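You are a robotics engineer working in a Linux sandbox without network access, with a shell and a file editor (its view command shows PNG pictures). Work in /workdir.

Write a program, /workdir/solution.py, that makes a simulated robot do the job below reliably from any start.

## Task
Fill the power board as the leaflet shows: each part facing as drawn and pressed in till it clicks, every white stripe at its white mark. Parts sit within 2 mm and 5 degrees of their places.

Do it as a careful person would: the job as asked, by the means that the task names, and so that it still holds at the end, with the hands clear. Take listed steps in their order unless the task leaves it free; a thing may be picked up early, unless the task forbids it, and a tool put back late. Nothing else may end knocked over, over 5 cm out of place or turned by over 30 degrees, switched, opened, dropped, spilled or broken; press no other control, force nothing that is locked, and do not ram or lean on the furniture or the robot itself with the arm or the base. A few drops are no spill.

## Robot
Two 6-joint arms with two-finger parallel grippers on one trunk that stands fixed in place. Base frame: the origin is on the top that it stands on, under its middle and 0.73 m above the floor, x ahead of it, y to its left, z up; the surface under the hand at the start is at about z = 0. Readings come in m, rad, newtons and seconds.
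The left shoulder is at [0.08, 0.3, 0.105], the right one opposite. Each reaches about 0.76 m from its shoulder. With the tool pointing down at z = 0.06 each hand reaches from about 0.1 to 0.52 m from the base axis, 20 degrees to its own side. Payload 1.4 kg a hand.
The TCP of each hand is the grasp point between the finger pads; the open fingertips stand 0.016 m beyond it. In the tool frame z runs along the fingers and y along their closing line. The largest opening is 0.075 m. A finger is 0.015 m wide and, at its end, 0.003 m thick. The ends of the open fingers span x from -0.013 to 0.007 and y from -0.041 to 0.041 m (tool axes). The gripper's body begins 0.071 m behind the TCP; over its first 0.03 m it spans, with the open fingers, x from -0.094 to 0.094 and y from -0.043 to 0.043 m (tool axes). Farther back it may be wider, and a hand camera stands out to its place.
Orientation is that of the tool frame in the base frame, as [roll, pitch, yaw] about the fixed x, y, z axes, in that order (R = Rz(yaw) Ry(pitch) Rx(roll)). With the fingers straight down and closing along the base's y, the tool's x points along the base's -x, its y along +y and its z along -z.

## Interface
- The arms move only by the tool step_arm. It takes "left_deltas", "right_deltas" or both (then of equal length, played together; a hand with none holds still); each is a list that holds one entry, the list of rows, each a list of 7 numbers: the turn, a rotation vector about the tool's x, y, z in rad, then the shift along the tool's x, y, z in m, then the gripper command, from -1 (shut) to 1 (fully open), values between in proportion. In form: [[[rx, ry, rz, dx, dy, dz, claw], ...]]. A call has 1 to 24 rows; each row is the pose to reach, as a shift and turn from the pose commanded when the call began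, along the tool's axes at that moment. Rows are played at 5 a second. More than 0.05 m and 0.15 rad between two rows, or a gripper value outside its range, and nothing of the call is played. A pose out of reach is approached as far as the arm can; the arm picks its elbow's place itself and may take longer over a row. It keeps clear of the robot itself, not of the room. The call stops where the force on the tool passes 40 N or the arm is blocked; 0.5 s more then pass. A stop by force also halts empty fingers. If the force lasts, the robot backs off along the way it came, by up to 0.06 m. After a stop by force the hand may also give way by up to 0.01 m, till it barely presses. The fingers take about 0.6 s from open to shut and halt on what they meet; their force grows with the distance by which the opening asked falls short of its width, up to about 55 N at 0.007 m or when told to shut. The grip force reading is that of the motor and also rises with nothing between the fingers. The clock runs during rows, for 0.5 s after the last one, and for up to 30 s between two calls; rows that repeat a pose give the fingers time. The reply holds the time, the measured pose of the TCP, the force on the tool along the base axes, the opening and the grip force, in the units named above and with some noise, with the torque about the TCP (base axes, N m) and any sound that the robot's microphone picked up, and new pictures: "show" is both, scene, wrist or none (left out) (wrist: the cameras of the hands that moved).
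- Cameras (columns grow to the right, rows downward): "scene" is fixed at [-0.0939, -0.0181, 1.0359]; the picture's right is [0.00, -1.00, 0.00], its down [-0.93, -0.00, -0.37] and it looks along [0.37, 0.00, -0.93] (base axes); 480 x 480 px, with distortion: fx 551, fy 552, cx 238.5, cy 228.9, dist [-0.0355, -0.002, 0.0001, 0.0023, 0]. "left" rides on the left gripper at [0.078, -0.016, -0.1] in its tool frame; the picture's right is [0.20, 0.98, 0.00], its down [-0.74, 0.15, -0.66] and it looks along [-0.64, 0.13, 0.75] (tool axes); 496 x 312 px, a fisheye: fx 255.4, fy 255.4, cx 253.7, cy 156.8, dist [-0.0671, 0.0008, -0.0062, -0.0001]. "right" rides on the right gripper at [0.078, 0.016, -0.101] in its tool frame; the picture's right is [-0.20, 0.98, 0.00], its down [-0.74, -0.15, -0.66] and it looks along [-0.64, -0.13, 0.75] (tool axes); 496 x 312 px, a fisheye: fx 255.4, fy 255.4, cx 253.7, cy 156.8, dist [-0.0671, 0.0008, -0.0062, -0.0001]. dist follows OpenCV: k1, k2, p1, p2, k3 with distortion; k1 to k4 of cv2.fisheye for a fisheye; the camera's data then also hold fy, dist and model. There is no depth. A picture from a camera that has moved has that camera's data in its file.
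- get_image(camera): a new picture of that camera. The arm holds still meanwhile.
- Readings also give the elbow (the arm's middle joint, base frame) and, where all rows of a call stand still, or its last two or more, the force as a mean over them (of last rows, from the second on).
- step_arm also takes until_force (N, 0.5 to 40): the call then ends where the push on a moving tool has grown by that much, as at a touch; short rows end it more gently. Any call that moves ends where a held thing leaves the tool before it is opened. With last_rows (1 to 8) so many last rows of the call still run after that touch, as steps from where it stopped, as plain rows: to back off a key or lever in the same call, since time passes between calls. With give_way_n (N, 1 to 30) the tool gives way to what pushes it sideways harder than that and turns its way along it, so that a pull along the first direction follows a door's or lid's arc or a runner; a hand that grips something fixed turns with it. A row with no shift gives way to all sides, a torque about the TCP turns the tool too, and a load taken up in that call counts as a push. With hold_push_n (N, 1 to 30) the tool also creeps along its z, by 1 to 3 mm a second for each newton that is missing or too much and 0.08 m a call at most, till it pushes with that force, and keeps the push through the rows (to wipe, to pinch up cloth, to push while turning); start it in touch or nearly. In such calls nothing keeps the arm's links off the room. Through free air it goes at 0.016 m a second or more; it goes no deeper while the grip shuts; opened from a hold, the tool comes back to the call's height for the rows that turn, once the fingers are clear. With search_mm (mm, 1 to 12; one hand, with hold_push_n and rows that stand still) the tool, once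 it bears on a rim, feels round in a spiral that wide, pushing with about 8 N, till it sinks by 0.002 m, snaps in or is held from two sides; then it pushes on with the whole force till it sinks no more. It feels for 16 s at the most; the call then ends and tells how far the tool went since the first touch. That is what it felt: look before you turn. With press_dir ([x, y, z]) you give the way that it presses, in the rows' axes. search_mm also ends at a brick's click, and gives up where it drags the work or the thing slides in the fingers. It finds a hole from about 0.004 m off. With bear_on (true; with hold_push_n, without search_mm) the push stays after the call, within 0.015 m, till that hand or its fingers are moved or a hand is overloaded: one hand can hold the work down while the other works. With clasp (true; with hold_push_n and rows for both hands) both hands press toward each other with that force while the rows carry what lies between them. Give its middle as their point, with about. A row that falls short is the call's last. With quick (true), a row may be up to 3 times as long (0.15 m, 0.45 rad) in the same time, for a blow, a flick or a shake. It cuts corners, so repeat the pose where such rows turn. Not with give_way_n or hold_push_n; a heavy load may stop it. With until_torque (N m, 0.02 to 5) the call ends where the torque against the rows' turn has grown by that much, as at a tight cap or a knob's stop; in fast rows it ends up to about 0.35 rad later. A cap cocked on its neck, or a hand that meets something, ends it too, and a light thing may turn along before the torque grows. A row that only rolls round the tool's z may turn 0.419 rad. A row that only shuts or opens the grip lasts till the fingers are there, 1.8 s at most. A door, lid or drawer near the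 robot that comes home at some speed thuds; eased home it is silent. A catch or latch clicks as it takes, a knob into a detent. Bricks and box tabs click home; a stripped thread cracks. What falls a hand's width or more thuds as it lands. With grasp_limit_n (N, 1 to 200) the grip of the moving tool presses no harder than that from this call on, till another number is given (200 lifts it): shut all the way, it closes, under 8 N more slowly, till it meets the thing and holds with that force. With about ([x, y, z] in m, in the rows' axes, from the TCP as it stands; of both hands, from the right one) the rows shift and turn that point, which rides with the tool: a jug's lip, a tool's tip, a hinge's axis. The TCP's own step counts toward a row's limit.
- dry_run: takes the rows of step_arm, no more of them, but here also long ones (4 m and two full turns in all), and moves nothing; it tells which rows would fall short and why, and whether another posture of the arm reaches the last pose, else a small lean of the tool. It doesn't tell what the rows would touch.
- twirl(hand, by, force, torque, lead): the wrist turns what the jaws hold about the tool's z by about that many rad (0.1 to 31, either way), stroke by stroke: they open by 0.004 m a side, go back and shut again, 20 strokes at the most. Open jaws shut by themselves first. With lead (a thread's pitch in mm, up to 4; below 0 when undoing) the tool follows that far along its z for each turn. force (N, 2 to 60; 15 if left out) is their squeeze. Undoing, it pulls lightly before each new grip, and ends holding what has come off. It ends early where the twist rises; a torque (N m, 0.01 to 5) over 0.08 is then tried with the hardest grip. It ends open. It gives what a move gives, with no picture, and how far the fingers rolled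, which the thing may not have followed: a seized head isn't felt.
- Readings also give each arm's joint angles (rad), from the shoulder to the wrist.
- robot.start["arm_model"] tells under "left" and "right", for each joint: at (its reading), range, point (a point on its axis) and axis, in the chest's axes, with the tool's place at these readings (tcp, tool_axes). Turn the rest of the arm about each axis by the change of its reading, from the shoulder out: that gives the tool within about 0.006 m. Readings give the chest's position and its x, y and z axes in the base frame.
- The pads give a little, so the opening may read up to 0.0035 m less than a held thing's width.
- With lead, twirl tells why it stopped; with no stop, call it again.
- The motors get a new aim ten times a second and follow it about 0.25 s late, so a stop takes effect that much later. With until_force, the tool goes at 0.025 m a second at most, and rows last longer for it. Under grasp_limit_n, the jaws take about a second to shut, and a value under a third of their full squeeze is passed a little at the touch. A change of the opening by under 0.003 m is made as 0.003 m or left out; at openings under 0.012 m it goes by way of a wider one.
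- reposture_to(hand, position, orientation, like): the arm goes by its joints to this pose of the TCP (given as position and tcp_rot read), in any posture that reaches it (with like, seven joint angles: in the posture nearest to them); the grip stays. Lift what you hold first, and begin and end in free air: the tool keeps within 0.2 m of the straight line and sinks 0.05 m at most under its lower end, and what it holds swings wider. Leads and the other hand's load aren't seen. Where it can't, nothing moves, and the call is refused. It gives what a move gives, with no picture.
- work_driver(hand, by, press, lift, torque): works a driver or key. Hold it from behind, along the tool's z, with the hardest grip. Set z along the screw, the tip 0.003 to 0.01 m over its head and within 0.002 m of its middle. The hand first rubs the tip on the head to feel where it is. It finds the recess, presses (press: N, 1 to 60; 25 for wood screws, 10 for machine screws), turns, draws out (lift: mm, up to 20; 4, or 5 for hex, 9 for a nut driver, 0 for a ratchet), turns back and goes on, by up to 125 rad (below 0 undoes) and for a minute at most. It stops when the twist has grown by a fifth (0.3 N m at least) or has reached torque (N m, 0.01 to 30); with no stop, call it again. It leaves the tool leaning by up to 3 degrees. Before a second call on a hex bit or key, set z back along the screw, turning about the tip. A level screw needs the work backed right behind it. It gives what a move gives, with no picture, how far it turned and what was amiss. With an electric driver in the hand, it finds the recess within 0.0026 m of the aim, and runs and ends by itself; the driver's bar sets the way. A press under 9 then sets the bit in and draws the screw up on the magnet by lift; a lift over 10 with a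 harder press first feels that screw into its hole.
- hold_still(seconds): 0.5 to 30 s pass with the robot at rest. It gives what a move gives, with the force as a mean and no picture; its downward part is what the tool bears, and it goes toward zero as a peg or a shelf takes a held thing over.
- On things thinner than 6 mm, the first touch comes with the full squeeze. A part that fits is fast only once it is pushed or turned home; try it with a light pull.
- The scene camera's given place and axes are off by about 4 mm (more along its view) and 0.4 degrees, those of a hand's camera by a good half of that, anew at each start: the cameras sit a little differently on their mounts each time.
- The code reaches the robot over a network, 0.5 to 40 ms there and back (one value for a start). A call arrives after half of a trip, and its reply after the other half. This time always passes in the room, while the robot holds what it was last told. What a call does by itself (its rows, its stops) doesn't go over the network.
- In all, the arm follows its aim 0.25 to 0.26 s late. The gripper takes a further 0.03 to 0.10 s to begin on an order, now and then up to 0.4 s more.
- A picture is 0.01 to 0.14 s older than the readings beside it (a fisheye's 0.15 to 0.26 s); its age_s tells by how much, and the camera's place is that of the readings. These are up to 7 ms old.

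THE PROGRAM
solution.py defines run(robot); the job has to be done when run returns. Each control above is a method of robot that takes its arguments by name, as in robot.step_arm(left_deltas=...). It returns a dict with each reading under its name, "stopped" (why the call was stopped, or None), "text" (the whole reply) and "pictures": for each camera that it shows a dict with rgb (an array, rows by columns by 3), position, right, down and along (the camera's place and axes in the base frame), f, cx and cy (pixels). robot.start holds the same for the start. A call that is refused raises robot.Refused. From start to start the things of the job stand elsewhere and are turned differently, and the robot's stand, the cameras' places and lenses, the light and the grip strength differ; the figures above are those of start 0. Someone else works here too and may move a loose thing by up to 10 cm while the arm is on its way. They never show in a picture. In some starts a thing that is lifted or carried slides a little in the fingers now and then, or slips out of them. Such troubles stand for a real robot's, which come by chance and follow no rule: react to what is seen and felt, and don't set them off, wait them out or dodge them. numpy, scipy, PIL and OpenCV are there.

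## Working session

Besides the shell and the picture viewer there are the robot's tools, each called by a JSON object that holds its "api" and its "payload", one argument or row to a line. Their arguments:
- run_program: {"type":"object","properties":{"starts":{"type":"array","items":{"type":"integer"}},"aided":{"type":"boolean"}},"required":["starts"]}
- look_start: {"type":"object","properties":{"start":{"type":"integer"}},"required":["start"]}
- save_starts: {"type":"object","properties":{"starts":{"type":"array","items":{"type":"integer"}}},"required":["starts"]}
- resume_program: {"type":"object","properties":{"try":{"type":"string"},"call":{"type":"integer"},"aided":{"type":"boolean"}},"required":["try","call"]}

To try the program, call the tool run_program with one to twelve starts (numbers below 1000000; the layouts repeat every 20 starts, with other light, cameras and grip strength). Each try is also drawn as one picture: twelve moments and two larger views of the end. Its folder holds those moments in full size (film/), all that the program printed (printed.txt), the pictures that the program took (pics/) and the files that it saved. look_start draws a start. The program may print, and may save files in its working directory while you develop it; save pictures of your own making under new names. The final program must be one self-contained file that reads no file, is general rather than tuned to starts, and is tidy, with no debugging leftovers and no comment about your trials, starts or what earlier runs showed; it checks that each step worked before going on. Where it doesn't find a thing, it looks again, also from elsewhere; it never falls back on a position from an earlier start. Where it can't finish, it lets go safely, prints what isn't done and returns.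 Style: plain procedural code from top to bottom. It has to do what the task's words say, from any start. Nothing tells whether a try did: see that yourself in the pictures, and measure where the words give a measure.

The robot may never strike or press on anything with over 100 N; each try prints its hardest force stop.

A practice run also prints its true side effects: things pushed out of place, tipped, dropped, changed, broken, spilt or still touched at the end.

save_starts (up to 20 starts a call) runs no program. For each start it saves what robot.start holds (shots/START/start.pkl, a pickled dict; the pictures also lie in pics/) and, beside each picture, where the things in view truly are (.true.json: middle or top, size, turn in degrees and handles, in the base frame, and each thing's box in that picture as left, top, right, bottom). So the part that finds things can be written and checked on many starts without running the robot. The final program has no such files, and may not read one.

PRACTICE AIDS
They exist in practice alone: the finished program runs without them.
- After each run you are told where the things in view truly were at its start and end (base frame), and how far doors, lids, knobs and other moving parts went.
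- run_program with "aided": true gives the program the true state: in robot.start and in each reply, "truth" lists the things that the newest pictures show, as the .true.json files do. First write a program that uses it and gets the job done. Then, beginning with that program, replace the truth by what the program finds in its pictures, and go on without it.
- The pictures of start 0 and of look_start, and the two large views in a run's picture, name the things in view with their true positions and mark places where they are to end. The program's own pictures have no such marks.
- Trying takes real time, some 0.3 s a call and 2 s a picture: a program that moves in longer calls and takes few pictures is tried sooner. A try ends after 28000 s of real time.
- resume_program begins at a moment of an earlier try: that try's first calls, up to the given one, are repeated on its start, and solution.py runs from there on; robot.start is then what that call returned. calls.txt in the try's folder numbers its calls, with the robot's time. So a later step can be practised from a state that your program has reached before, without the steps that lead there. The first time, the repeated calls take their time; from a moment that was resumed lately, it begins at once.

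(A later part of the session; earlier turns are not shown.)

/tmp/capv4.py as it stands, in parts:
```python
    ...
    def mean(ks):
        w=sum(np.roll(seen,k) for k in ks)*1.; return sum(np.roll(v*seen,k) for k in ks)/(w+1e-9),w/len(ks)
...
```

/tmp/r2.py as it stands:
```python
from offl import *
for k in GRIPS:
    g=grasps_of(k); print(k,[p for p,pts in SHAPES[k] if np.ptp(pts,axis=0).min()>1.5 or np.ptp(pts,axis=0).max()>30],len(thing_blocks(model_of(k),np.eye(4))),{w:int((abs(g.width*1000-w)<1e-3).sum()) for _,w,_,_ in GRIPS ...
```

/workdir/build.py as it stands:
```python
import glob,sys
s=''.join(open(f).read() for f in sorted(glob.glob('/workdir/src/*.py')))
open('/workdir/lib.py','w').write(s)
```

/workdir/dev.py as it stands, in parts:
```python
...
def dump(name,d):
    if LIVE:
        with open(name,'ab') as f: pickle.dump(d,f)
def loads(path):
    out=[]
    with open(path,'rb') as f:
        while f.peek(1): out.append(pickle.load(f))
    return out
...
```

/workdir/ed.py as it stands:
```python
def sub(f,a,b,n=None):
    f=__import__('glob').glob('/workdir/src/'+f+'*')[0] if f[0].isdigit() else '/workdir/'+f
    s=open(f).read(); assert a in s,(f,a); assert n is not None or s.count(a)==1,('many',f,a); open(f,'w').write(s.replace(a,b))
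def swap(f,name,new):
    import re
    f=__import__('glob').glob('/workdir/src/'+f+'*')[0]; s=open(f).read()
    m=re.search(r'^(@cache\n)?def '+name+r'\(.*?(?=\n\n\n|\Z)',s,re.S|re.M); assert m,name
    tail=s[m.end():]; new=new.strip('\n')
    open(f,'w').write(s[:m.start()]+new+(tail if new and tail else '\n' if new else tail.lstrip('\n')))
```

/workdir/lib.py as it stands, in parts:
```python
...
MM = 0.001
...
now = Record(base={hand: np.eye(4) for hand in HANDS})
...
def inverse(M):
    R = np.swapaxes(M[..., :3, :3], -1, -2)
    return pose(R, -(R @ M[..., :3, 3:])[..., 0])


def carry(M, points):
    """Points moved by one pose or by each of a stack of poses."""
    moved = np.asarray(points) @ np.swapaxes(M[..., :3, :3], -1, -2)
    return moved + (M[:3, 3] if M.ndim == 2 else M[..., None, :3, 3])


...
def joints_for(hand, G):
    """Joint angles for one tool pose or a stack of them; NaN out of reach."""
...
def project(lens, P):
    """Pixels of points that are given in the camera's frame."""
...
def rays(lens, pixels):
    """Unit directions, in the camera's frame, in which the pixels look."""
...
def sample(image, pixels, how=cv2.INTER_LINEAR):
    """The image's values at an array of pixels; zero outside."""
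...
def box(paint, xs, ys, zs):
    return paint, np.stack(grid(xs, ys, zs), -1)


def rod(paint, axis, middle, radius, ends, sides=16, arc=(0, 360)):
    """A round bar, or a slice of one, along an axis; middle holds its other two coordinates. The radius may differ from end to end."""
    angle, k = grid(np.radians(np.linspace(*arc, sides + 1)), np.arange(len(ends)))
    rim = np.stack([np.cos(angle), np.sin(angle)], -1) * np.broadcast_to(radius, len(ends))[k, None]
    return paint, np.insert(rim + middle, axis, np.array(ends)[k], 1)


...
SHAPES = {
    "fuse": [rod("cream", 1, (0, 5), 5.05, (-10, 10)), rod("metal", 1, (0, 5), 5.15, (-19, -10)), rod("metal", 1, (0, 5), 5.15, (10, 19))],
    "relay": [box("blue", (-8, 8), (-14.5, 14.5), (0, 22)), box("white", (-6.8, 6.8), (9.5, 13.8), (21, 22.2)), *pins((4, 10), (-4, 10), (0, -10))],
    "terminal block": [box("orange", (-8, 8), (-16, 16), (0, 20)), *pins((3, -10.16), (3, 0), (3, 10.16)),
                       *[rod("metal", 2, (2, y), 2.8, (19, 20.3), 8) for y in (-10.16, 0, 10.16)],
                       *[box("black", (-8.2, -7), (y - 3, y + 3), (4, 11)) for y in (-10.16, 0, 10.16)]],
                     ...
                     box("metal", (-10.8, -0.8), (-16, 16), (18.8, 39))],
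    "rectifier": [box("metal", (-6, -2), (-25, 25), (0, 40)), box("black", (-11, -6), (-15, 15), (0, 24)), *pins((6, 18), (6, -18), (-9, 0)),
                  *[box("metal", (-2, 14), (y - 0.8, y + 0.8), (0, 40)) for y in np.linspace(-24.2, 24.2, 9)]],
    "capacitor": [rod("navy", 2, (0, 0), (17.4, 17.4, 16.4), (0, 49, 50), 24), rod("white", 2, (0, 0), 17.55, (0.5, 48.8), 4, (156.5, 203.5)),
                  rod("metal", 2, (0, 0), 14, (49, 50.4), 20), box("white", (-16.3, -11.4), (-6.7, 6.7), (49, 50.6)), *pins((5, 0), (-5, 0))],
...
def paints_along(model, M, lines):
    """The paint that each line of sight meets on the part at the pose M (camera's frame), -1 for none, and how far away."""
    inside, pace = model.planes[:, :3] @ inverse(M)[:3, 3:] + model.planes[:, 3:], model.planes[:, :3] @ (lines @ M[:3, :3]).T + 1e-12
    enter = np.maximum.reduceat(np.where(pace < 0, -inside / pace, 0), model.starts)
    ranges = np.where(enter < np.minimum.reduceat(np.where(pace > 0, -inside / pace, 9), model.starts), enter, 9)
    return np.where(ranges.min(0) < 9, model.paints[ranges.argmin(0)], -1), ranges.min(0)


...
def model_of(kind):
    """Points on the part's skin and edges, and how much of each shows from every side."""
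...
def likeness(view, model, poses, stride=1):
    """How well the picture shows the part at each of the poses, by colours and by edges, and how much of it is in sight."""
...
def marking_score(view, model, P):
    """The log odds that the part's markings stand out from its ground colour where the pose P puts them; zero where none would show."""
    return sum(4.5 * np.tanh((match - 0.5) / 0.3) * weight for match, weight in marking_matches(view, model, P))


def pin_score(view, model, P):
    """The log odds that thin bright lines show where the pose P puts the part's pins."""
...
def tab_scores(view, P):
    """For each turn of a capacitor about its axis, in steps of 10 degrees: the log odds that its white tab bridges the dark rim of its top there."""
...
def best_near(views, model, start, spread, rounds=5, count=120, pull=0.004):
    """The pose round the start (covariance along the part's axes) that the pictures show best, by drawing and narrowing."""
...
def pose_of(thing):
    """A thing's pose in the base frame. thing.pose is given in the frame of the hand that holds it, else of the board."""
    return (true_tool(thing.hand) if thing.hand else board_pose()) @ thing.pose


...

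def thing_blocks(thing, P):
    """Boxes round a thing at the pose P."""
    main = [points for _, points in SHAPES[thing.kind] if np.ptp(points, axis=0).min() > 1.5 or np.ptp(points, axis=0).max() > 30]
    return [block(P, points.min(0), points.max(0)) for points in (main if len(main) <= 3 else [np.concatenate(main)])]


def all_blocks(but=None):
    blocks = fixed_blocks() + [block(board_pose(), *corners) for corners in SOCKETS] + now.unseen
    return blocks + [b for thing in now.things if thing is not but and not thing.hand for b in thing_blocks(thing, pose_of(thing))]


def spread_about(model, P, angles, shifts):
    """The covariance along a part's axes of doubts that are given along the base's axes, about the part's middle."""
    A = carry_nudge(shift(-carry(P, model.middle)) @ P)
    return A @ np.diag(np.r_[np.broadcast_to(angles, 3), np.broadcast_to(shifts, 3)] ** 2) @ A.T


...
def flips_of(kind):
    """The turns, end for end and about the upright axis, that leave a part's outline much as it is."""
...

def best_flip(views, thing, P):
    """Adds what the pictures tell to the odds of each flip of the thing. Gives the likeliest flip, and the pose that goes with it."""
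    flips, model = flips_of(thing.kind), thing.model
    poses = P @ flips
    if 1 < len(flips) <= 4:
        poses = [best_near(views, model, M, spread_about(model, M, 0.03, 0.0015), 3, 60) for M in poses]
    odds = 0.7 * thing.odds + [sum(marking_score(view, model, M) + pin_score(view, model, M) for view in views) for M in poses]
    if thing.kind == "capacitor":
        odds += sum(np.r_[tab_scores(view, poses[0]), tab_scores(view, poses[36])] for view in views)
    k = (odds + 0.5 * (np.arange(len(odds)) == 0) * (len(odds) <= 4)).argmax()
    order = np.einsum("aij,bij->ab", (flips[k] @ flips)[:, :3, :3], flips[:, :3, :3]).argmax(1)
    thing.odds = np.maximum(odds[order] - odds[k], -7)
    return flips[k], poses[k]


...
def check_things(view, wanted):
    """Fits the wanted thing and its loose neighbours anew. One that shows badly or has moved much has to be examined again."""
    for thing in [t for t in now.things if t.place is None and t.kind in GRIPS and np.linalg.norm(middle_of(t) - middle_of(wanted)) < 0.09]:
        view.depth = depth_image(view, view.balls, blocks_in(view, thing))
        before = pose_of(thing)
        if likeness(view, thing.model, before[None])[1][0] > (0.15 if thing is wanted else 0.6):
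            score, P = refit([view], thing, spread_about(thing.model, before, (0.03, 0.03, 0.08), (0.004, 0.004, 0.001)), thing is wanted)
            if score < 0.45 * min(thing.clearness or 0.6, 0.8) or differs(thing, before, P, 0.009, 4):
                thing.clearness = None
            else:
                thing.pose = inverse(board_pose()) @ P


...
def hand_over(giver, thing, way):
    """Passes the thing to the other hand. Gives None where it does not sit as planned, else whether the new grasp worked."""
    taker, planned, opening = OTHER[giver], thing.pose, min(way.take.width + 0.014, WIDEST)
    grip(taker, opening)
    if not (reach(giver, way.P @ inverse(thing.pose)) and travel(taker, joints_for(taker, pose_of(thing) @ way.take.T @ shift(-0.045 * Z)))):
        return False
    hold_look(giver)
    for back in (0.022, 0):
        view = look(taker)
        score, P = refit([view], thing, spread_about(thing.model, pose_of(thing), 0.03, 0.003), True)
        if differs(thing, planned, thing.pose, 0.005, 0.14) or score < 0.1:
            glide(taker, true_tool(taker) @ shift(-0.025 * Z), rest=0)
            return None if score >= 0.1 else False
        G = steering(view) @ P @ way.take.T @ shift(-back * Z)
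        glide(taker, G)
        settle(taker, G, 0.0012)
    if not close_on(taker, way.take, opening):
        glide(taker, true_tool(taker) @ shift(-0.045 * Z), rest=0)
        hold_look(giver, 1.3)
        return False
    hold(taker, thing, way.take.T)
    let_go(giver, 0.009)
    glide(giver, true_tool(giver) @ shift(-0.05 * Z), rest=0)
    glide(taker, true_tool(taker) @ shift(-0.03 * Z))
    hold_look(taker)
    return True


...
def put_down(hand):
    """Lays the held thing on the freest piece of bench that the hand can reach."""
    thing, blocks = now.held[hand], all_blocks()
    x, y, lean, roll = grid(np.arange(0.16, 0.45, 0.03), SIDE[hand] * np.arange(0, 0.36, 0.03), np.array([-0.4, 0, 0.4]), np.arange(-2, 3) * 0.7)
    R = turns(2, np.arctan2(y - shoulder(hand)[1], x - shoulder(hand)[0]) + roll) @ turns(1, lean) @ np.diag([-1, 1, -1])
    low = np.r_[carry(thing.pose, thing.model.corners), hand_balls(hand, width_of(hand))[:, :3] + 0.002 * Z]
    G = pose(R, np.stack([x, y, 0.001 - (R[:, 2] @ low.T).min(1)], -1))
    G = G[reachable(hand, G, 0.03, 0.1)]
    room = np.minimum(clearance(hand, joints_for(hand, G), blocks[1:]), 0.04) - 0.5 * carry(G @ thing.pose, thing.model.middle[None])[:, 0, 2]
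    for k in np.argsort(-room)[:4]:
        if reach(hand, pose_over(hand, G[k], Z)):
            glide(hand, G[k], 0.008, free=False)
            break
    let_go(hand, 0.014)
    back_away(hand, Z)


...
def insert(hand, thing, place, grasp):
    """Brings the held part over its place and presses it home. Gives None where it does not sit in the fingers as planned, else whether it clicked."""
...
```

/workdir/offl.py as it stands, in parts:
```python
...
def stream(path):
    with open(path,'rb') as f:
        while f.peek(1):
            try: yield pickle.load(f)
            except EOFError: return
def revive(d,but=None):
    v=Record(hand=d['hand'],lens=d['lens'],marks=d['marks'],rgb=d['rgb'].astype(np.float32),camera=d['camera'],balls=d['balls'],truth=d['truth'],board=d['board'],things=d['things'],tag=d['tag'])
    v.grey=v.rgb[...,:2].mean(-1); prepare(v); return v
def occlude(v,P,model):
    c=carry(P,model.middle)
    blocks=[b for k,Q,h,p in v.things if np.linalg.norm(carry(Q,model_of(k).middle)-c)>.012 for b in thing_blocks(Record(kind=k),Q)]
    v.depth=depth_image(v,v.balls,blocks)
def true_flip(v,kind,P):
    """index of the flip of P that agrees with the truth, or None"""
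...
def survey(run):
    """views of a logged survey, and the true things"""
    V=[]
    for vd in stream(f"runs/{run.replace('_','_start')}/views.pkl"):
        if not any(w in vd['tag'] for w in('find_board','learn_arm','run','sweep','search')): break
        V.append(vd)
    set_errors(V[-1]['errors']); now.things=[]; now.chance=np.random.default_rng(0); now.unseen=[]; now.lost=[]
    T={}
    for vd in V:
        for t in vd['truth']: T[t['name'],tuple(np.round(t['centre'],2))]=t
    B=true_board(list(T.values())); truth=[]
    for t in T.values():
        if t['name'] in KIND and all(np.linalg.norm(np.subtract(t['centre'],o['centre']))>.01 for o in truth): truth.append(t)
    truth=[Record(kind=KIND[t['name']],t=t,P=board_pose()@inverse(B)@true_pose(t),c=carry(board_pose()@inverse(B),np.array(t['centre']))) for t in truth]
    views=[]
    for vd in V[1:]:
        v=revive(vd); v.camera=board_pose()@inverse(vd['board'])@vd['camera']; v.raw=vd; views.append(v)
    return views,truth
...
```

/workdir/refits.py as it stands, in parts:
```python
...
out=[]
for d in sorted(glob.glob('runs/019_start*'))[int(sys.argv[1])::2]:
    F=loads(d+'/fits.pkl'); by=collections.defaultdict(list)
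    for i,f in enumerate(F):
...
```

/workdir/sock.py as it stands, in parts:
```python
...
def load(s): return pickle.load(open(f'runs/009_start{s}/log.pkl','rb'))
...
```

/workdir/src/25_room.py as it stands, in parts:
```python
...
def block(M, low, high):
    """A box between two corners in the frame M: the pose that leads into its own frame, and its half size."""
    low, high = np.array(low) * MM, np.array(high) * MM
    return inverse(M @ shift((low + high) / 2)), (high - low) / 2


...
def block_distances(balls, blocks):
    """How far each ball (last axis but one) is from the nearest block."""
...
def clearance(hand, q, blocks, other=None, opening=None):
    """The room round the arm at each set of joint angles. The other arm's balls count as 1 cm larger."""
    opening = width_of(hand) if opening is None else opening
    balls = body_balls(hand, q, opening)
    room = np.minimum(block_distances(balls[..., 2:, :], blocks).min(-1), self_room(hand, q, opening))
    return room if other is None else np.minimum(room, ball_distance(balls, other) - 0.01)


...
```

View /workdir/v/a.png

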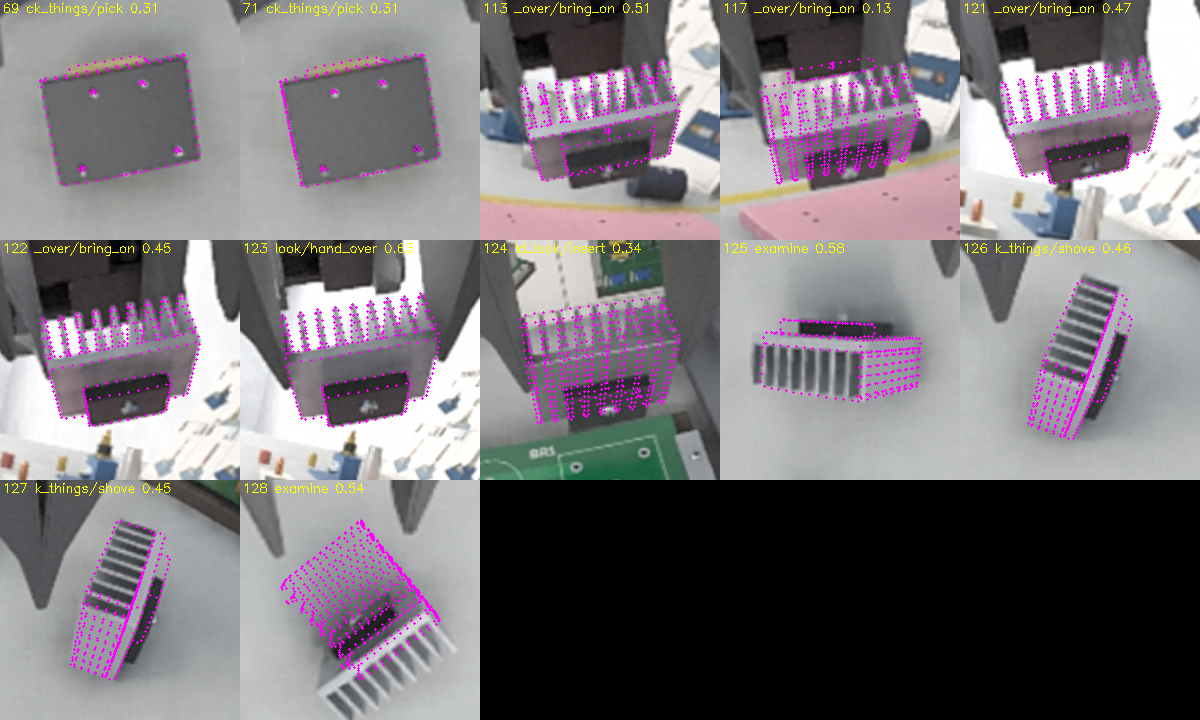

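```bash
cd /workdir && cat > /tmp/flipset.py <<'E'
from offl import *
import glob,collections,sys
out=[]; now.chance=np.random.default_rng(0)
for d in sorted(glob.glob('runs/019_start*')+glob.glob('runs/02[0-2]_start*'))[int(sys.argv[1])::2]:
    if not os.path.exists(d+'/fits.pkl'): continue
    F=list(stream(d+'/fits.pkl')); by=collections.defaultdict(list)
    for i,f in enumerate(F):
        if f['kind'] in('capacitor','fuse') or 'seek' in f['tag'] or 'lambda' in f['tag'] or 'offset' in f['tag']: continue
        if f['tag']=='examine': by[f['n']].append((i,f)); by[f['n']-1].append((i,f))
        else:
            by[f['n']].append((i,f))
            if f.get('n2',f['n'])!=f['n']: by[f['n2']].append((i,f))
    for n,vd in enumerate(stream(d+'/views.pkl')):
        if n not in by: continue
        v=revive(vd)
        for i,f in by[n]:
            k=f['kind']; m=model_of(k); j=true_flip(v,k,f['P'])
            if j is None or f['score']<.1: continue
            occlude(v,f['P'],m); P=f['P']@flips_of(k)[j]; P=best_near([v],m,P,spread_about(m,P,.03,.002),4,60)
            poses=np.array([best_near([v],m,M,spread_about(m,M,.03,.0015),3,60) for M in P@flips_of(k)]); L,share=likeness(v,m,poses)
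            out.append(dict(run=d[5:].replace('_start','_'),i=i,n=n,kind=k,tag=f['tag'],L=L,share=share,mark=np.array([marking_score(v,m,M) for M in poses]),pin=np.array([pin_score(v,m,M) for M in poses])))
pickle.dump(out,open(f'/tmp/flipset{sys.argv[1]}.pkl','wb')); print(len(out))
E
export OMP_NUM_THREADS=1 OPENBLAS_NUM_THREADS=1; time (PYTHONPATH=.:$PYTHONPATH python /tmp/flipset.py 0 & PYTHONPATH=.:$PYTHONPATH python /tmp/flipset.py 1; wait)
cat > /tmp/flipfit.py <<'E'
import pickle,numpy as np
from scipy.optimize import minimize
from scipy.special import logsumexp
D=[o for i in(0,1) for o in pickle.load(open(f'/tmp/flipset{i}.pkl','rb'))]
for k in sorted({o['kind'] for o in D}):
    G=[o for o in D if o['kind']==k]; X=np.array([np.stack([o['mark'],o['pin'],o['L']],-1) for o in G])
    def loss(w): S=X@w; return (logsumexp(S,1)-S[:,0]).mean()
    w=minimize(loss,[1,1,0]).x
    def rep(w): S=X@w; m=S[:,0]-S[:,1:].max(1); return f"{np.round(w,1)} loss{loss(np.array(w)):.2f} {np.percentile(m,[0,2,10,50]).round(1)}"
    print(k,len(G),rep([1,1,0]),'|',rep([1,1,8]),'|',rep(w))
E
python /tmp/flipfit.py
```

```text
594
720
choke 109 [1 1 0] loss1.43 [-9.5 -8.  -5.4  2.5] | [1 1 8] loss2.39 [-15.5 -13.4  -8.4   5.7] | [ 0.2 -2.6  5.1] loss0.46 [-4.8 -1.9 -0.5  1.2]
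control card 292 [1 1 0] loss1.29 [-12.8 -12.3  -3.9   4. ] | [1 1 8] loss1.67 [-18.6 -17.6  -5.9   7.2] | [-0.1  1.   6.4] loss0.63 [-4.8 -4.  -2.1  2. ]
rectifier 203 [1 1 0] loss0.69 [-5.7 -4.4 -1.1  1.5] | [1 1 8] loss0.46 [-6.4 -3.7 -0.7  2.9] | [ 0.3  0.5 15.2] loss0.38 [-4.6 -1.5 -0.3  1.9]
relay 310 [1 1 0] loss0.37 [-0.9 -0.5  0.   2.6] | [1 1 8] loss0.30 [-1.6 -0.9 -0.2  3.8] | [2.6 2.8 9.5] loss0.25 [-3.  -1.3 -0.2  8.3]
terminal block 192 [1 1 0] loss0.33 [-5.6 -1.3 -0.   2.5] | [1 1 8] loss0.28 [-7.  -1.3  0.1  3.8] | [ 0.9  1.4 11.6] loss0.27 [-7.3 -1.3  0.1  4. ]
transformer 208 [1 1 0] loss0.51 [-1.7 -0.6 -0.2  0.3] | [1 1 8] loss0.49 [-1.4 -1.  -0.6  0.5] | [1.1 3.7 3.9] loss0.43 [-2.3 -0.9 -0.4  1. ]
real	1m56.087s
user	3m22.637s
sys	0m2.937s
```

```bash
cd /workdir && cat >> /tmp/flipfit.py <<'E'
    print('   ',rep([.6,1,12]),'|',rep([.5,1.5,10]))
    w=np.array([.6,1,12]); S=X@w; m=S[:,0]-S[:,1:].max(1); print('   ',*[f"{G[i]['run']}#{G[i]['i']}:{m[i]:.0f}" for i in np.argsort(m)[:9]])
E
python /tmp/flipfit.py | grep '^   '
```

```text
    [ 0.6  1.  12. ] loss2.54 [-16.7 -13.7  -8.7   6.2] | [ 0.5  1.5 10. ] loss2.38 [-14.9 -12.4  -7.8   5.5]
    020_18#24:-17 022_62#68:-15 022_75#126:-14 022_62#66:-13 020_18#22:-13 022_75#125:-12 019_48#11:-11 019_48#10:-10 022_75#107:-10
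    [ 0.6  1.  12. ] loss1.46 [-17.1 -15.8  -5.6   7.4] | [ 0.5  1.5 10. ] loss1.24 [-14.3 -13.2  -4.7   6.2]
    019_27#97:-17 022_17#154:-17 019_27#105:-16 019_27#96:-16 019_27#105:-16 022_17#144:-16 022_17#149:-16 022_17#146:-15 022_17#153:-15
    [ 0.6  1.  12. ] loss0.40 [-5.1 -2.5 -0.5  2.5] | [ 0.5  1.5 10. ] loss0.42 [-4.7 -3.3 -0.7  2.4]
    022_13#113:-5 022_13#117:-5 022_13#121:-4 019_48#41:-4 019_27#2:-2 022_13#131:-2 019_4#78:-2 019_0#56:-2 022_62#115:-2
    [ 0.6  1.  12. ] loss0.32 [-2.3 -1.2 -0.3  3.5] | [ 0.5  1.5 10. ] loss0.32 [-2.1 -0.9 -0.2  3.3]
    019_21#10:-2 019_26#10:-2 022_13#18:-2 019_21#10:-2 019_27#13:-2 022_17#20:-1 022_19#20:-1 020_15#50:-1 020_3#22:-1
    [ 0.6  1.  12. ] loss0.28 [-5.7 -1.2  0.1  3.3] | [ 0.5  1.5 10. ] loss0.30 [-5.2 -1.1 -0.1  3.1]
    022_17#75:-6 022_17#76:-5 020_12#42:-1 020_12#34:-1 022_17#64:-1 019_27#32:-1 022_19#54:-1 020_12#40:-1 022_11#84:-1
    [ 0.6  1.  12. ] loss0.53 [-2.1 -1.4 -0.8  0.6] | [ 0.5  1.5 10. ] loss0.49 [-1.7 -1.1 -0.6  0.6]
    022_62#90:-2 019_50#55:-2 022_11#107:-1 022_14#134:-1 019_48#32:-1 020_9#53:-1 020_16#44:-1 022_11#112:-1 022_11#115:-1
```

```bash
cd /workdir && python - <<'E'
import pickle,numpy as np
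np.set_printoptions(precision=2,suppress=True)
D=[o for i in(0,1) for o in pickle.load(open(f'/tmp/flipset{i}.pkl','rb'))]
for o in D:
    if (o['run']=='022_13' and o['i'] in(113,117,121,122,123,124)) or (o['run']=='022_17' and o['i'] in(75,76)): print(o['run'],o['i'],o['L'],o['share'],o['mark'],o['pin'])
E
cat > /tmp/r3.py <<'E'
from offl import *
d='runs/022_start13'; F=loads(d+'/fits.pkl'); m=model_of('rectifier'); T=[]
need={F[i]['n']:i for i in(113,121,123)}
for n,vd in enumerate(stream(d+'/views.pkl')):
    if n in need:
        v=revive(vd); f=F[need[n]]; P=f['P']@flips_of('rectifier')[true_flip(v,'rectifier',f['P'])]; occlude(v,P,m); c=project(v.lens,carry(inverse(v.camera)@P,m.middle)).astype(int)
        pix=np.stack(np.meshgrid(np.arange(c[0]-60,c[0]+60),np.arange(c[1]-60,c[1]+60)),-1).astype(np.float32); paint,rg=paints_along(m,inverse(v.camera)@P,rays(v.lens,pix).reshape(-1,3))
        im=sample(v.rgb,pix); hid=sample(v.depth,pix,cv2.INTER_NEAREST)<rg.reshape(120,120)-.002
        b=im.copy(); b[paint.reshape(120,120)==list(PAINTS).index('black')]*=[.5,2,.5]; b[hid&(paint.reshape(120,120)>=0)]*=[1.5,.5,.5]
        T.append(np.vstack([im,b]))
cv2.imwrite('v/a.png',cv2.resize(np.hstack(T).clip(0,255).astype(np.uint8),None,fx=3,fy=3)[...,::-1])
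E
PYTHONPATH=.:$PYTHONPATH python /tmp/r3.py
```

```text
022_13 113 [0.61 0.1  0.76 0.08] [1.   1.   0.99 0.99] [-1.84  0.    2.81  3.71] [0.   0.   0.59 0.  ]
022_13 117 [0.59 0.15 0.77 0.1 ] [1.   1.   0.99 0.99] [-1.95  0.    2.26  3.71] [0.   0.   0.04 0.  ]
022_13 121 [0.5  0.19 0.74 0.15] [1.   1.   0.98 0.99] [-1.31  0.    2.23  3.76] [ 0.    0.   -0.53 -0.17]
022_13 122 [ 0.49 -0.03  0.48  0.04] [1.   1.   1.   0.99] [-1.38  0.    0.53 -2.95] [0.   0.   0.02 0.06]
022_13 123 [0.61 0.18 0.49 0.15] [0.98 0.95 0.95 0.95] [-0.18  0.   -2.35 -3.92] [0. 0. 0. 0.]
022_13 124 [0.9  0.33 0.59 0.3 ] [0.93 0.98 0.97 0.94] [-1.14  0.   -3.31 -4.11] [0. 0. 0. 0.]
022_17 75 [0.84 0.7  0.87 1.02] [1. 1. 1. 1.] [-1.03 -3.12 -3.18  3.87] [-0.65 -0.75  0.    0.  ]
022_17 76 [0.82 0.54 0.86 1.06] [1. 1. 1. 1.] [-0.94 -2.2  -3.76  3.78] [0.43 0.44 0.   0.  ]
```

View /workdir/v/a.png

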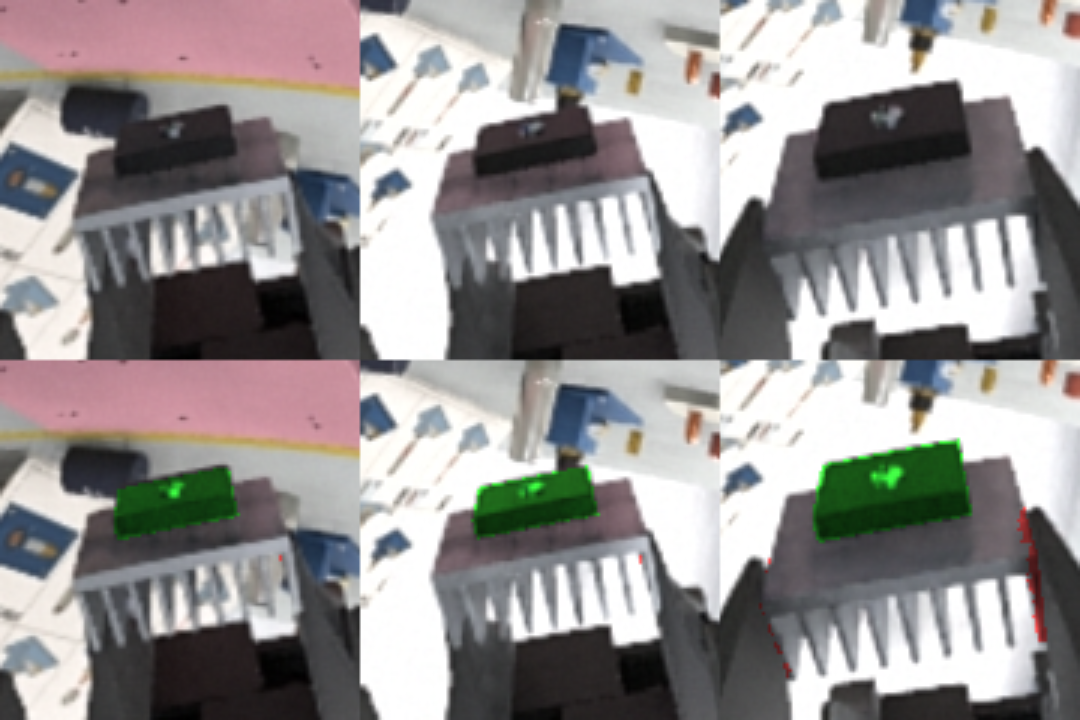

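```bash
cd /workdir && cat > /tmp/e.py <<'E'
from ed import *
swap('45','best_flip','''
def flip_scores(view, model, poses):
    """The log odds that one picture gives to each flip of a part. But for a capacitor's plain marks, a single picture doesn't prove much."""
    marks, pins = np.array([(marking_score(view, model, P), pin_score(view, model, P)) for P in poses]).T
    if model.kind == "capacitor":
        return marks + pins + np.r_[tab_scores(view, poses[0]), tab_scores(view, poses[36])]
    scores = 0.6 * marks + pins + 12 * likeness(view, model, poses)[0]
    return np.maximum(scores - scores.max(), -5)


def best_flip(views, thing, P):
    """Adds what the pictures tell to the odds of each flip of the thing. Gives the likeliest flip, and the pose that goes with it."""
    flips, model, rolls = flips_of(thing.kind), thing.model, thing.kind == "capacitor"
    poses = P @ flips
    if len(flips) > 1 and not rolls:
        poses = np.array([best_near(views, model, M, spread_about(model, M, 0.03, 0.0015), 3, 60) for M in poses])
    odds = (0.7 if rolls else 0.9) * thing.odds + sum(flip_scores(view, model, poses) for view in views)
    k = (odds + 0.5 * (np.arange(len(odds)) == 0) * (not rolls)).argmax()
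    order = np.einsum("aij,bij->ab", (flips[k] @ flips)[:, :3, :3], flips[:, :3, :3]).argmax(1)
    thing.odds = np.maximum(odds[order] - odds[k], -7 if rolls else -12)
    return flips[k], poses[k]
''')
sub('45','if score < 0.45 * min(thing.clearness or 0.6, 0.8) or','if score < 0.45 * min(thing.clearness or 0.6, 0.8) / (1 + thing.fumbles) or')
sub('60','spread_about(thing.model, pose_of(thing), 0.03, 0.003), True)','spread_about(thing.model, pose_of(thing), 0.03, 0.003), back > 0)')
sub('05','''box("black", (-11, -6), (-15, 15), (0, 24)), *pins((6, 18), (6, -18), (-9, 0)),
''','''box("black", (-11, -6), (-15, 15), (0, 24)), rod("metal", 0, (0, 12), 2.8, (-12.4, -11), 8),
                  *pins((6, 18), (6, -18), (-9, 0)),
''')
swap('40','thing_blocks','''
def thing_blocks(thing, P):
    """Boxes round a thing at the pose P."""
    return [block(P, low, high) for low, high in outer_boxes(thing.kind)]


@cache
def outer_boxes(kind):
    """The corners of a box round each main piece of a thing or, where it has many, round those of each paint."""
    main = [(paint, points) for paint, points in SHAPES[kind] if np.ptp(points, axis=0).min() > 1.5 or np.ptp(points, axis=0).max() > 30]
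    if len(main) > 3:
        main = [(paint, np.concatenate([points for its, points in main if its == paint])) for paint in dict(main)]
    return [(points.min(0), points.max(0)) for _, points in main]
''')
sub('60','''    room = np.minimum(clearance(hand, joints_for(hand, G), blocks[1:]), 0.04) - 0.5 * carry(G @ thing.pose, thing.model.middle[None])[:, 0, 2]
''','''    middles = carry(G @ thing.pose, thing.model.middle[None])[:, 0]
    room = np.minimum(clearance(hand, joints_for(hand, G), blocks[1:]), 0.025) - 0.5 * middles[:, 2] - np.maximum(0.17 - middles[:, 0], 0) \\
        + 0.7 * np.minimum(block_distances(np.insert(middles, 3, 0, -1)[:, None], blocks[1:])[:, 0], 0.07)
''')
E
PYTHONPATH=. python /tmp/e.py && python build.py && sed -n 64,75p src/25_room.py && PYTHONPATH=.:$PYTHONPATH python /tmp/r2.py && cat > /tmp/r3.py <<'E'
from offl import *
d='runs/022_start13'; F=loads(d+'/fits.pkl'); m=model_of('rectifier'); T=[]
need={F[i]['n']:i for i in(121,123,124)}
for n,vd in enumerate(stream(d+'/views.pkl')):
    if n in need:
        v=revive(vd); f=F[need[n]]; P=f['P']@flips_of('rectifier')[true_flip(v,'rectifier',f['P'])]; occlude(v,P,m);now.chance=np.random.default_rng(0); P=best_near([v],m,P,spread_about(m,P,.04,.003))
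        y,z=np.meshgrid(np.arange(-25,25,.25),np.arange(40,-5,-.25)); px=project(v.lens,carry(inverse(v.camera)@P,np.stack([-11.5+0*y,y,z],-1).reshape(-1,3)*MM)).reshape(y.shape+(2,))
        im=sample(v.rgb,px)*1.5; im[::20,::20]=(255,0,0); T.append(im); print([round(marking_score(v,m,M),1) for M in P@flips_of('rectifier')])
cv2.imwrite('v/a.png',cv2.resize(np.hstack(T).clip(0,255).astype(np.uint8),None,fx=2,fy=2)[...,::-1])
E
PYTHONPATH=.:$PYTHONPATH python /tmp/r3.py
```

```text
def block_distances(balls, blocks):
    """How far each ball (last axis but one) is from the nearest block."""
    flat = np.nan_to_num(balls.reshape(-1, 4).astype(np.float32))
    low, high = flat[:, :3].min(0), flat[:, :3].max(0)
    nearest = np.full(len(flat), 0.1, np.float32)
    for into, half in blocks:
        if (abs(carry(into, (low + high) / 2)) - half - abs(into[:3, :3]) @ (high - low) / 2).max() < 0.1:
            out = abs(np.float32(into[:3, :3]) @ flat[:, :3].T + np.float32(into[:3, 3:])) - np.float32(half[:, None])
            nearest = np.minimum(nearest, np.sqrt((np.maximum(out, 0) ** 2).sum(0)) + np.minimum(out.max(0), 0))
    return (nearest - flat[:, 3]).reshape(balls.shape[:-1])


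fuse ['cream', 'metal', 'metal'] 3 {10.2: 308, 38: 648}
relay ['blue'] 1 {16: 2520, 29: 1080}
terminal block ['orange'] 1 {16: 2520, 32: 1080}
choke ['black', 'winding', 'black'] 3 {12: 784, 32: 360, 29.2: 216}
transformer ['black', 'black', 'yellow', 'white'] 3 {30: 1080, 42: 1512}
control card ['red', 'gold', 'metal'] 3 {11.6: 2520, 32: 14, 54: 648, 40: 792}
rectifier ['metal', 'black', 'metal', 'metal', 'metal', 'metal', 'metal', 'metal', 'metal', 'metal', 'metal'] 2 {20: 548, 50: 3240}
capacitor ['navy', 'white', 'white'] 3 {35: 7776}
[np.float64(0.5), 0, np.float64(0.5), np.float64(-1.3)]
[np.float64(2.1), 0, np.float64(-3.4), np.float64(-4.1)]
[np.float64(1.8), 0, np.float64(-4.0), np.float64(-4.1)]
```

View /workdir/v/a.png

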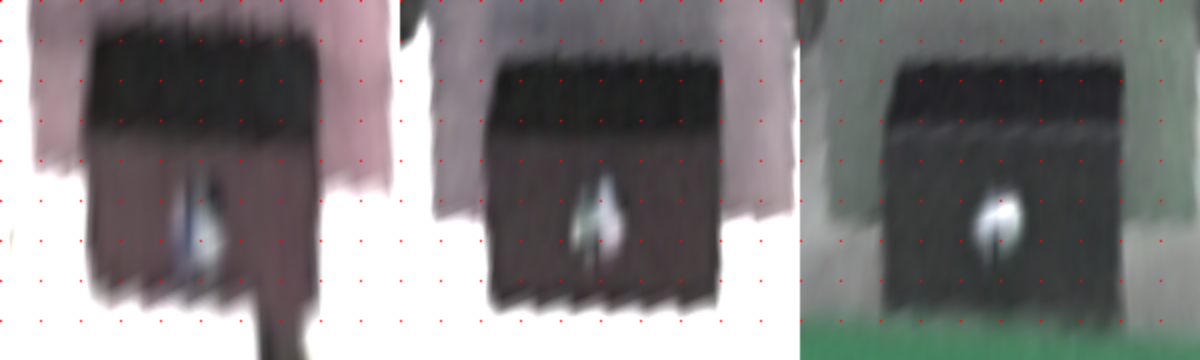

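```bash
cd /workdir; T(){ awk "/^FILL $2 /{f=1} /^FILL $(($2+1)) /{f=0} f" runs/022_start$1/trace.txt | sed "s/\['stops so far[^]]*\]//"; }; T 11 3 | awk '/^HAND_OVER/{f=1} f' | grep -v view | cut -c1-140 | head -24; echo; T 11 5 | awk '/^INSERT/{f=1} f' | grep -v view | cut -c1-140 | head -24;  echo; T 17 4 | grep -e way -e '=>' -e landed -e pressed -e aim -e push -e fit# -e '^[A-Z]' | cut -c1-140 | head -48
```

```text
HAND_OVER left relay 406.3
    408.1 grip/hand_over   r p[299.7,-420.3,173.2] e[-5,-8,-12,12,-8,-13] f[1.0,0.0,-0.5] w29.8
    410.4 follow/travel   l p[262.4,108.6,127.8] e[5,8,-11,-12,-19,11] f[-1.9,1.1,-1.8] w28.4
    414.9 follow/travel   r p[255.9,38.3,121.9] e[4,-7,10,-1,-15,-15] f[1.2,0.0,2.0] w29.8
  fit#42 relay s0.69 t[-0.0,-1.0,0.1] d[0.1,0.2,0.6] [0.0,-0.97,-3.4,-3.41] true[0,-1,1]y-21t77
  fit#43 relay s0.73 t[-0.1,5.1,0.9] d[-0.1,-1.1,2.0] [0.0,-6.71,-6.4,-5.79] true[0,1,-1]y-21t77
    417.6 follow/glide   r p[257.9,60.4,127.0] e[6,-21,-15,21,7,-13] f[0.1,-0.2,-4.0] w29.8
  settle [0.0,-0.2,0.0][-0.8,-0.5,-0.2] -> [0.0,-0.2,0.0][-0.8,-0.5,-0.2]
  fit#44 relay s0.79 t[0.0,1.2,-1.3] d[-0.9,0.8,3.5] [0.0,-7.0,-7.0,-7.0] true[1,-1,-2]y-21t77
    420.1 follow/glide   r p[260.4,75.8,110.7] e[13,4,-34,-30,-8,6] f[-2.8,-9.5,2.1] w29.8
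    421.3 follow/settle   r p[260.1,76.1,111.0] e[13,4,-43,-41,-44,-19] f[-4.2,-10.7,1.2] w29.8
    422.4 follow/settle   r p[260.1,76.3,110.8] e[13,3,-42,-41,-44,-19] f[-2.8,-9.3,1.0] w29.8
    423.5 follow/settle   r p[260.1,76.2,110.9] e[14,3,-42,-44,-45,-19] f[-3.4,-10.7,-0.5] w29.6
    424.6 follow/settle   r p[260.1,76.3,110.7] e[14,3,-42,-42,-45,-19] f[-3.1,-10.5,0.9] w29.8
    425.8 follow/settle   r p[260.3,76.4,110.9] e[14,3,-42,-44,-45,-19] f[-3.1,-10.5,0.0] w29.6
  settle [2.1,-1.3,-1.4][-3.4,-13.8,4.7] -> [2.1,-1.0,-1.4][-3.2,-13.4,4.2]
    427.1 grip/close_on   r p[259.9,78.8,113.1] e[14,0,-34,-42,-37,-15] f[-3.0,-8.8,-0.3] w0.0
    428.4 grip/close_on   r p[256.5,87.4,126.5] e[8,-1,-8,-26,-7,-8] f[-1.1,-1.4,0.1] w30.0
    430.2 follow/glide   r p[254.6,43.9,134.0] e[-9,-18,14,22,-16,-14] f[1.4,3.1,-2.3] w30.0
  fit#45 relay s0.71 t[-0.5,-0.2,-0.2] d[0.1,0.1,0.4] [0.0,-4.9,-4.9,-4.87] true[0,-1,1]y-21t76
=> Hl!
 way left 1 12.7 over w28 hold5.0 take w29 hold5.5
HAND_OVER left relay 430.2
    431.8 grip/hand_over   r p[253.6,43.3,133.1] e[-5,-18,12,22,-3,-12] f[0.6,2.3,-0.6] w43.0

INSERT left choke 774.1
    777.1 follow/travel   r p[299.9,-420.1,171.2] e[-4,-15,13,12,12,-14] f[2.7,-1.1,2.8] w41.8
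    779.7 follow/travel   l p[347.2,106.2,123.6] e[-6,19,-22,16,11,10] f[-3.2,2.6,-2.5] w11.6
  fit#98 choke s0.86 t[-1.5,-0.4,1.8] d[-0.3,-1.1,-2.6]  true[0,0,-2]y-89t6
    782.4 follow/glide   l p[347.8,107.2,77.4] e[6,18,11,-9,11,-11] f[-0.7,0.7,2.1] w11.6
    788.5 follow/travel   r p[268.0,112.4,120.9] e[7,11,-14,-17,15,-15] f[0.5,-4.8,0.2] w41.8
 watch True [-102,-87,161] angle 54.9 cpu1.5
  fit#99 choke s0.91 t[3.3,-0.5,1.4] d[-0.4,-0.4,-0.7]  true[0,0,-2]y-91t7
 aim [-0.0,-0.0,-0.0,0.2]
    788.5 peck/seek_and_press row 1 steps farther than a row can; nothing moved  l p[347.6,107.3,76.8] e[5,16,10,-9,10,-11] f[0.2,1.4,0.6] w
    790.7 follow/glide   l p[347.9,107.5,91.2] e[6,-26,-20,15,11,-9] f[0.7,-0.7,-2.2] w11.6
    792.2 follow/glide   l p[347.7,107.1,127.6] e[6,20,-18,13,10,-6] f[-4.9,3.5,-2.7] w11.6
=> Il!1
 way left 1 0.6 direct w12 hold5.0
INSERT left choke 792.2
    796.9 follow/travel   r p[299.4,-419.5,170.5] e[-10,9,-15,10,-15,10] f[-2.0,2.1,-3.3] w41.8
    798.6 follow/travel   l p[347.8,107.6,128.1] e[-8,-28,14,-11,-8,-15] f[3.4,-3.6,1.3] w11.6
  fit#100 choke s0.76 t[-0.7,-0.7,1.8] d[-0.4,-0.1,-0.4]  true[1,-1,-2]y-90t4
    801.4 follow/glide   l p[348.6,108.5,78.4] e[6,17,11,-8,11,-11] f[0.2,0.5,1.4] w11.6
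    807.0 follow/travel   r p[278.7,-11.0,79.8] e[2,8,9,-14,8,-18] f[0.9,0.2,1.8] w41.8
 watch True [-71,-196,135] angle 80.9 cpu1.2
  fit#101 choke s0.91 t[1.0,0.3,0.7] d[-0.2,-0.1,-0.3]  true[0,0,-1]y-91t5
 aim [-0.0,0.0,-0.0,-0.2]
    810.6 peck/seek_and_press   l p[347.6,109.0,68.4] e[-5,25,-14,10,-7,-11] f[-3.5,2.8,-0.2] w11.6

FILL 4 terminal block
EXAMINE terminal block 410.4 [348,-406,8]
=> E1.1 [348,-404,11] [ 0.  -7.  -4.3 -7. ]
  fit#45 examine
 way left 0 None
 way right 953 7.9 over w32 hold4.0 take w16 hold5.3
PICK right terminal block 417.7
  fit#46 termi s1.13 t[-1.4,-1.8,-0.4] d[0.9,-0.7,-1.6] [0.0,-7.0,-5.87,-7.0] true[-1,0,-2]y160t90
  fit#47 termi s1.20 t[-1.0,-0.6,0.2] d[-0.4,-1.2,-1.2] [0.0,-7.0,-7.0,-7.0] true[0,1,-1]y160t90
  fit#48 termi s1.05 t[0.3,3.0,0.4] d[-0.6,-1.5,-1.1] [0.0,-7.0,-7.0,-7.0] true[1,2,0]y160t90
=> Pr
 way right 1 8.8 over w31 hold5.0 take w16 hold5.3
HAND_OVER right terminal block 435.5
  fit#49 termi s0.83 t[0.2,-0.0,0.8] d[-0.1,0.8,-1.2] [0.0,-7.0,-7.0,-7.0] true[1,-3,3]y-121t44
  fit#50 termi s0.97 t[0.2,-1.9,1.2] d[0.6,-2.7,3.7] [0.0,-7.0,-7.0,-7.0] true[1,0,-1]y-121t44
  fit#51 termi s0.77 t[1.1,-2.3,1.6] d[0.8,-0.8,5.9] [0.0,-7.0,-7.0,-7.0] true[0,-3,-3]y-121t44
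  fit#52 termi s0.94 t[26.9,-3.4,1.2] d[6.2,-2.3,-9.9] [0.0,-7.0,-5.52,-7.0] true[-7,0,7]y-121t44
=> Hr
 way left 1 12.0 twice w15 hold5.0 take w16 hold5.7
HAND_OVER left terminal block 459.2
  fit#53 termi s0.65 t[0.8,-0.2,2.4] d[-1.6,0.2,-1.2] [0.0,-4.8,-4.75,-5.0] true[3,10,5]y16t71
  fit#54 termi s0.74 t[0.5,1.6,-0.8] d[0.5,2.7,1.1] [0.0,-2.87,-5.28,-5.38] true[2,6,4]y16t71
  fit#55 termi s0.42 t[0.3,-1.1,-0.7] d[-1.1,3.0,3.9] [0.0,-2.4,-5.67,-5.75] true[4,6,2]y17t71
  fit#56 termi s0.38 t[-3.3,-0.3,1.2] d[-0.7,2.2,0.2] [0.0,-5.38,-7.0,-7.0] true[3,4,2]y17t71
=> Hl
 way right 1 7.9 over w14 hold5.0 take w32 hold5.5
HAND_OVER right terminal block 484.3
  fit#57 termi s0.22 t[-5.0,-0.8,0.5] d[-1.4,2.3,-1.3] [0.0,-5.04,-7.0,-7.0] true[1,3,1]y23t98
  fit#58 termi s0.98 t[-0.7,3.0,-0.0] d[-1.6,3.2,0.5] [0.0,-7.0,-5.55,-5.55] true[2,0,1]y23t98
  fit#59 termi s0.76 t[-1.5,1.1,-1.1] d[-2.6,-2.2,0.9] [0.0,-7.0,-7.0,-7.0] true[3,4,1]y23t98
  fit#60 termi s0.64 t[-1.1,3.3,-1.3] d[-0.8,-0.3,-0.2] [0.0,-7.0,-5.08,-7.0] true[2,2,0]y18t96
=> Hr
 way left 1 1.4 direct w33 hold5.0
INSERT left terminal block 505.9
  fit#61 termi s0.69 t[-1.4,-2.8,-2.0] d[0.4,0.6,-0.4] [0.0,-7.0,-5.95,-7.0] true[0,-2,2]y-90t19
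  fit#62 termi s0.67 t[-1.4,2.3,-1.7] d[0.4,1.2,3.6] [0.0,-7.0,-7.0,-7.0] true[0,-3,-2]y-88t12
 aim [0.0,0.0,0.0,-0.3]
  fit#63 termi s0.58 t[-0.5,-3.1,-1.3] d[0.9,-0.2,-0.6]  true[0,-3,-2]y-89t11
 landed [2.0,-1.3,7.7,-18.7] tilt [-1,-66]
    524.8 push/press   l p[291.3,-180.4,49.9] e[-2,72,35,16,-77,0] f[-1.5,6.2,8.4] w32.8
    526.1 push/press   l p[290.0,-180.7,48.4] e[-5,98,59,25,-152,-1] f[-0.9,-3.0,17.3] w32.8
  fit#64 termi s0.50 t[-0.4,-1.0,0.1] d[0.1,-0.2,0.7]  true[-1,-3,-1]y-89t10
 pressed [2.1,-1.1,6.0,-23.3] tilt [18,-110]
    528.0 push/press   l p[289.1,-180.1,46.6] e[-2,127,86,22,-196,-1] f[-0.9,0.2,19.9] w32.8
    529.4 push/press stopped in row 4 (left hand): the force on the tool passed its limit at 40 N (the readings are from after the stop); th
    530.7 push/press   l p[288.7,-181.0,47.1] e[-1,-2,-3,-13,6,-1] f[-1.4,7.5,-1.1] w31.6
 aim [0.3,0.1,1.0,1.8]
=> Il!1
```

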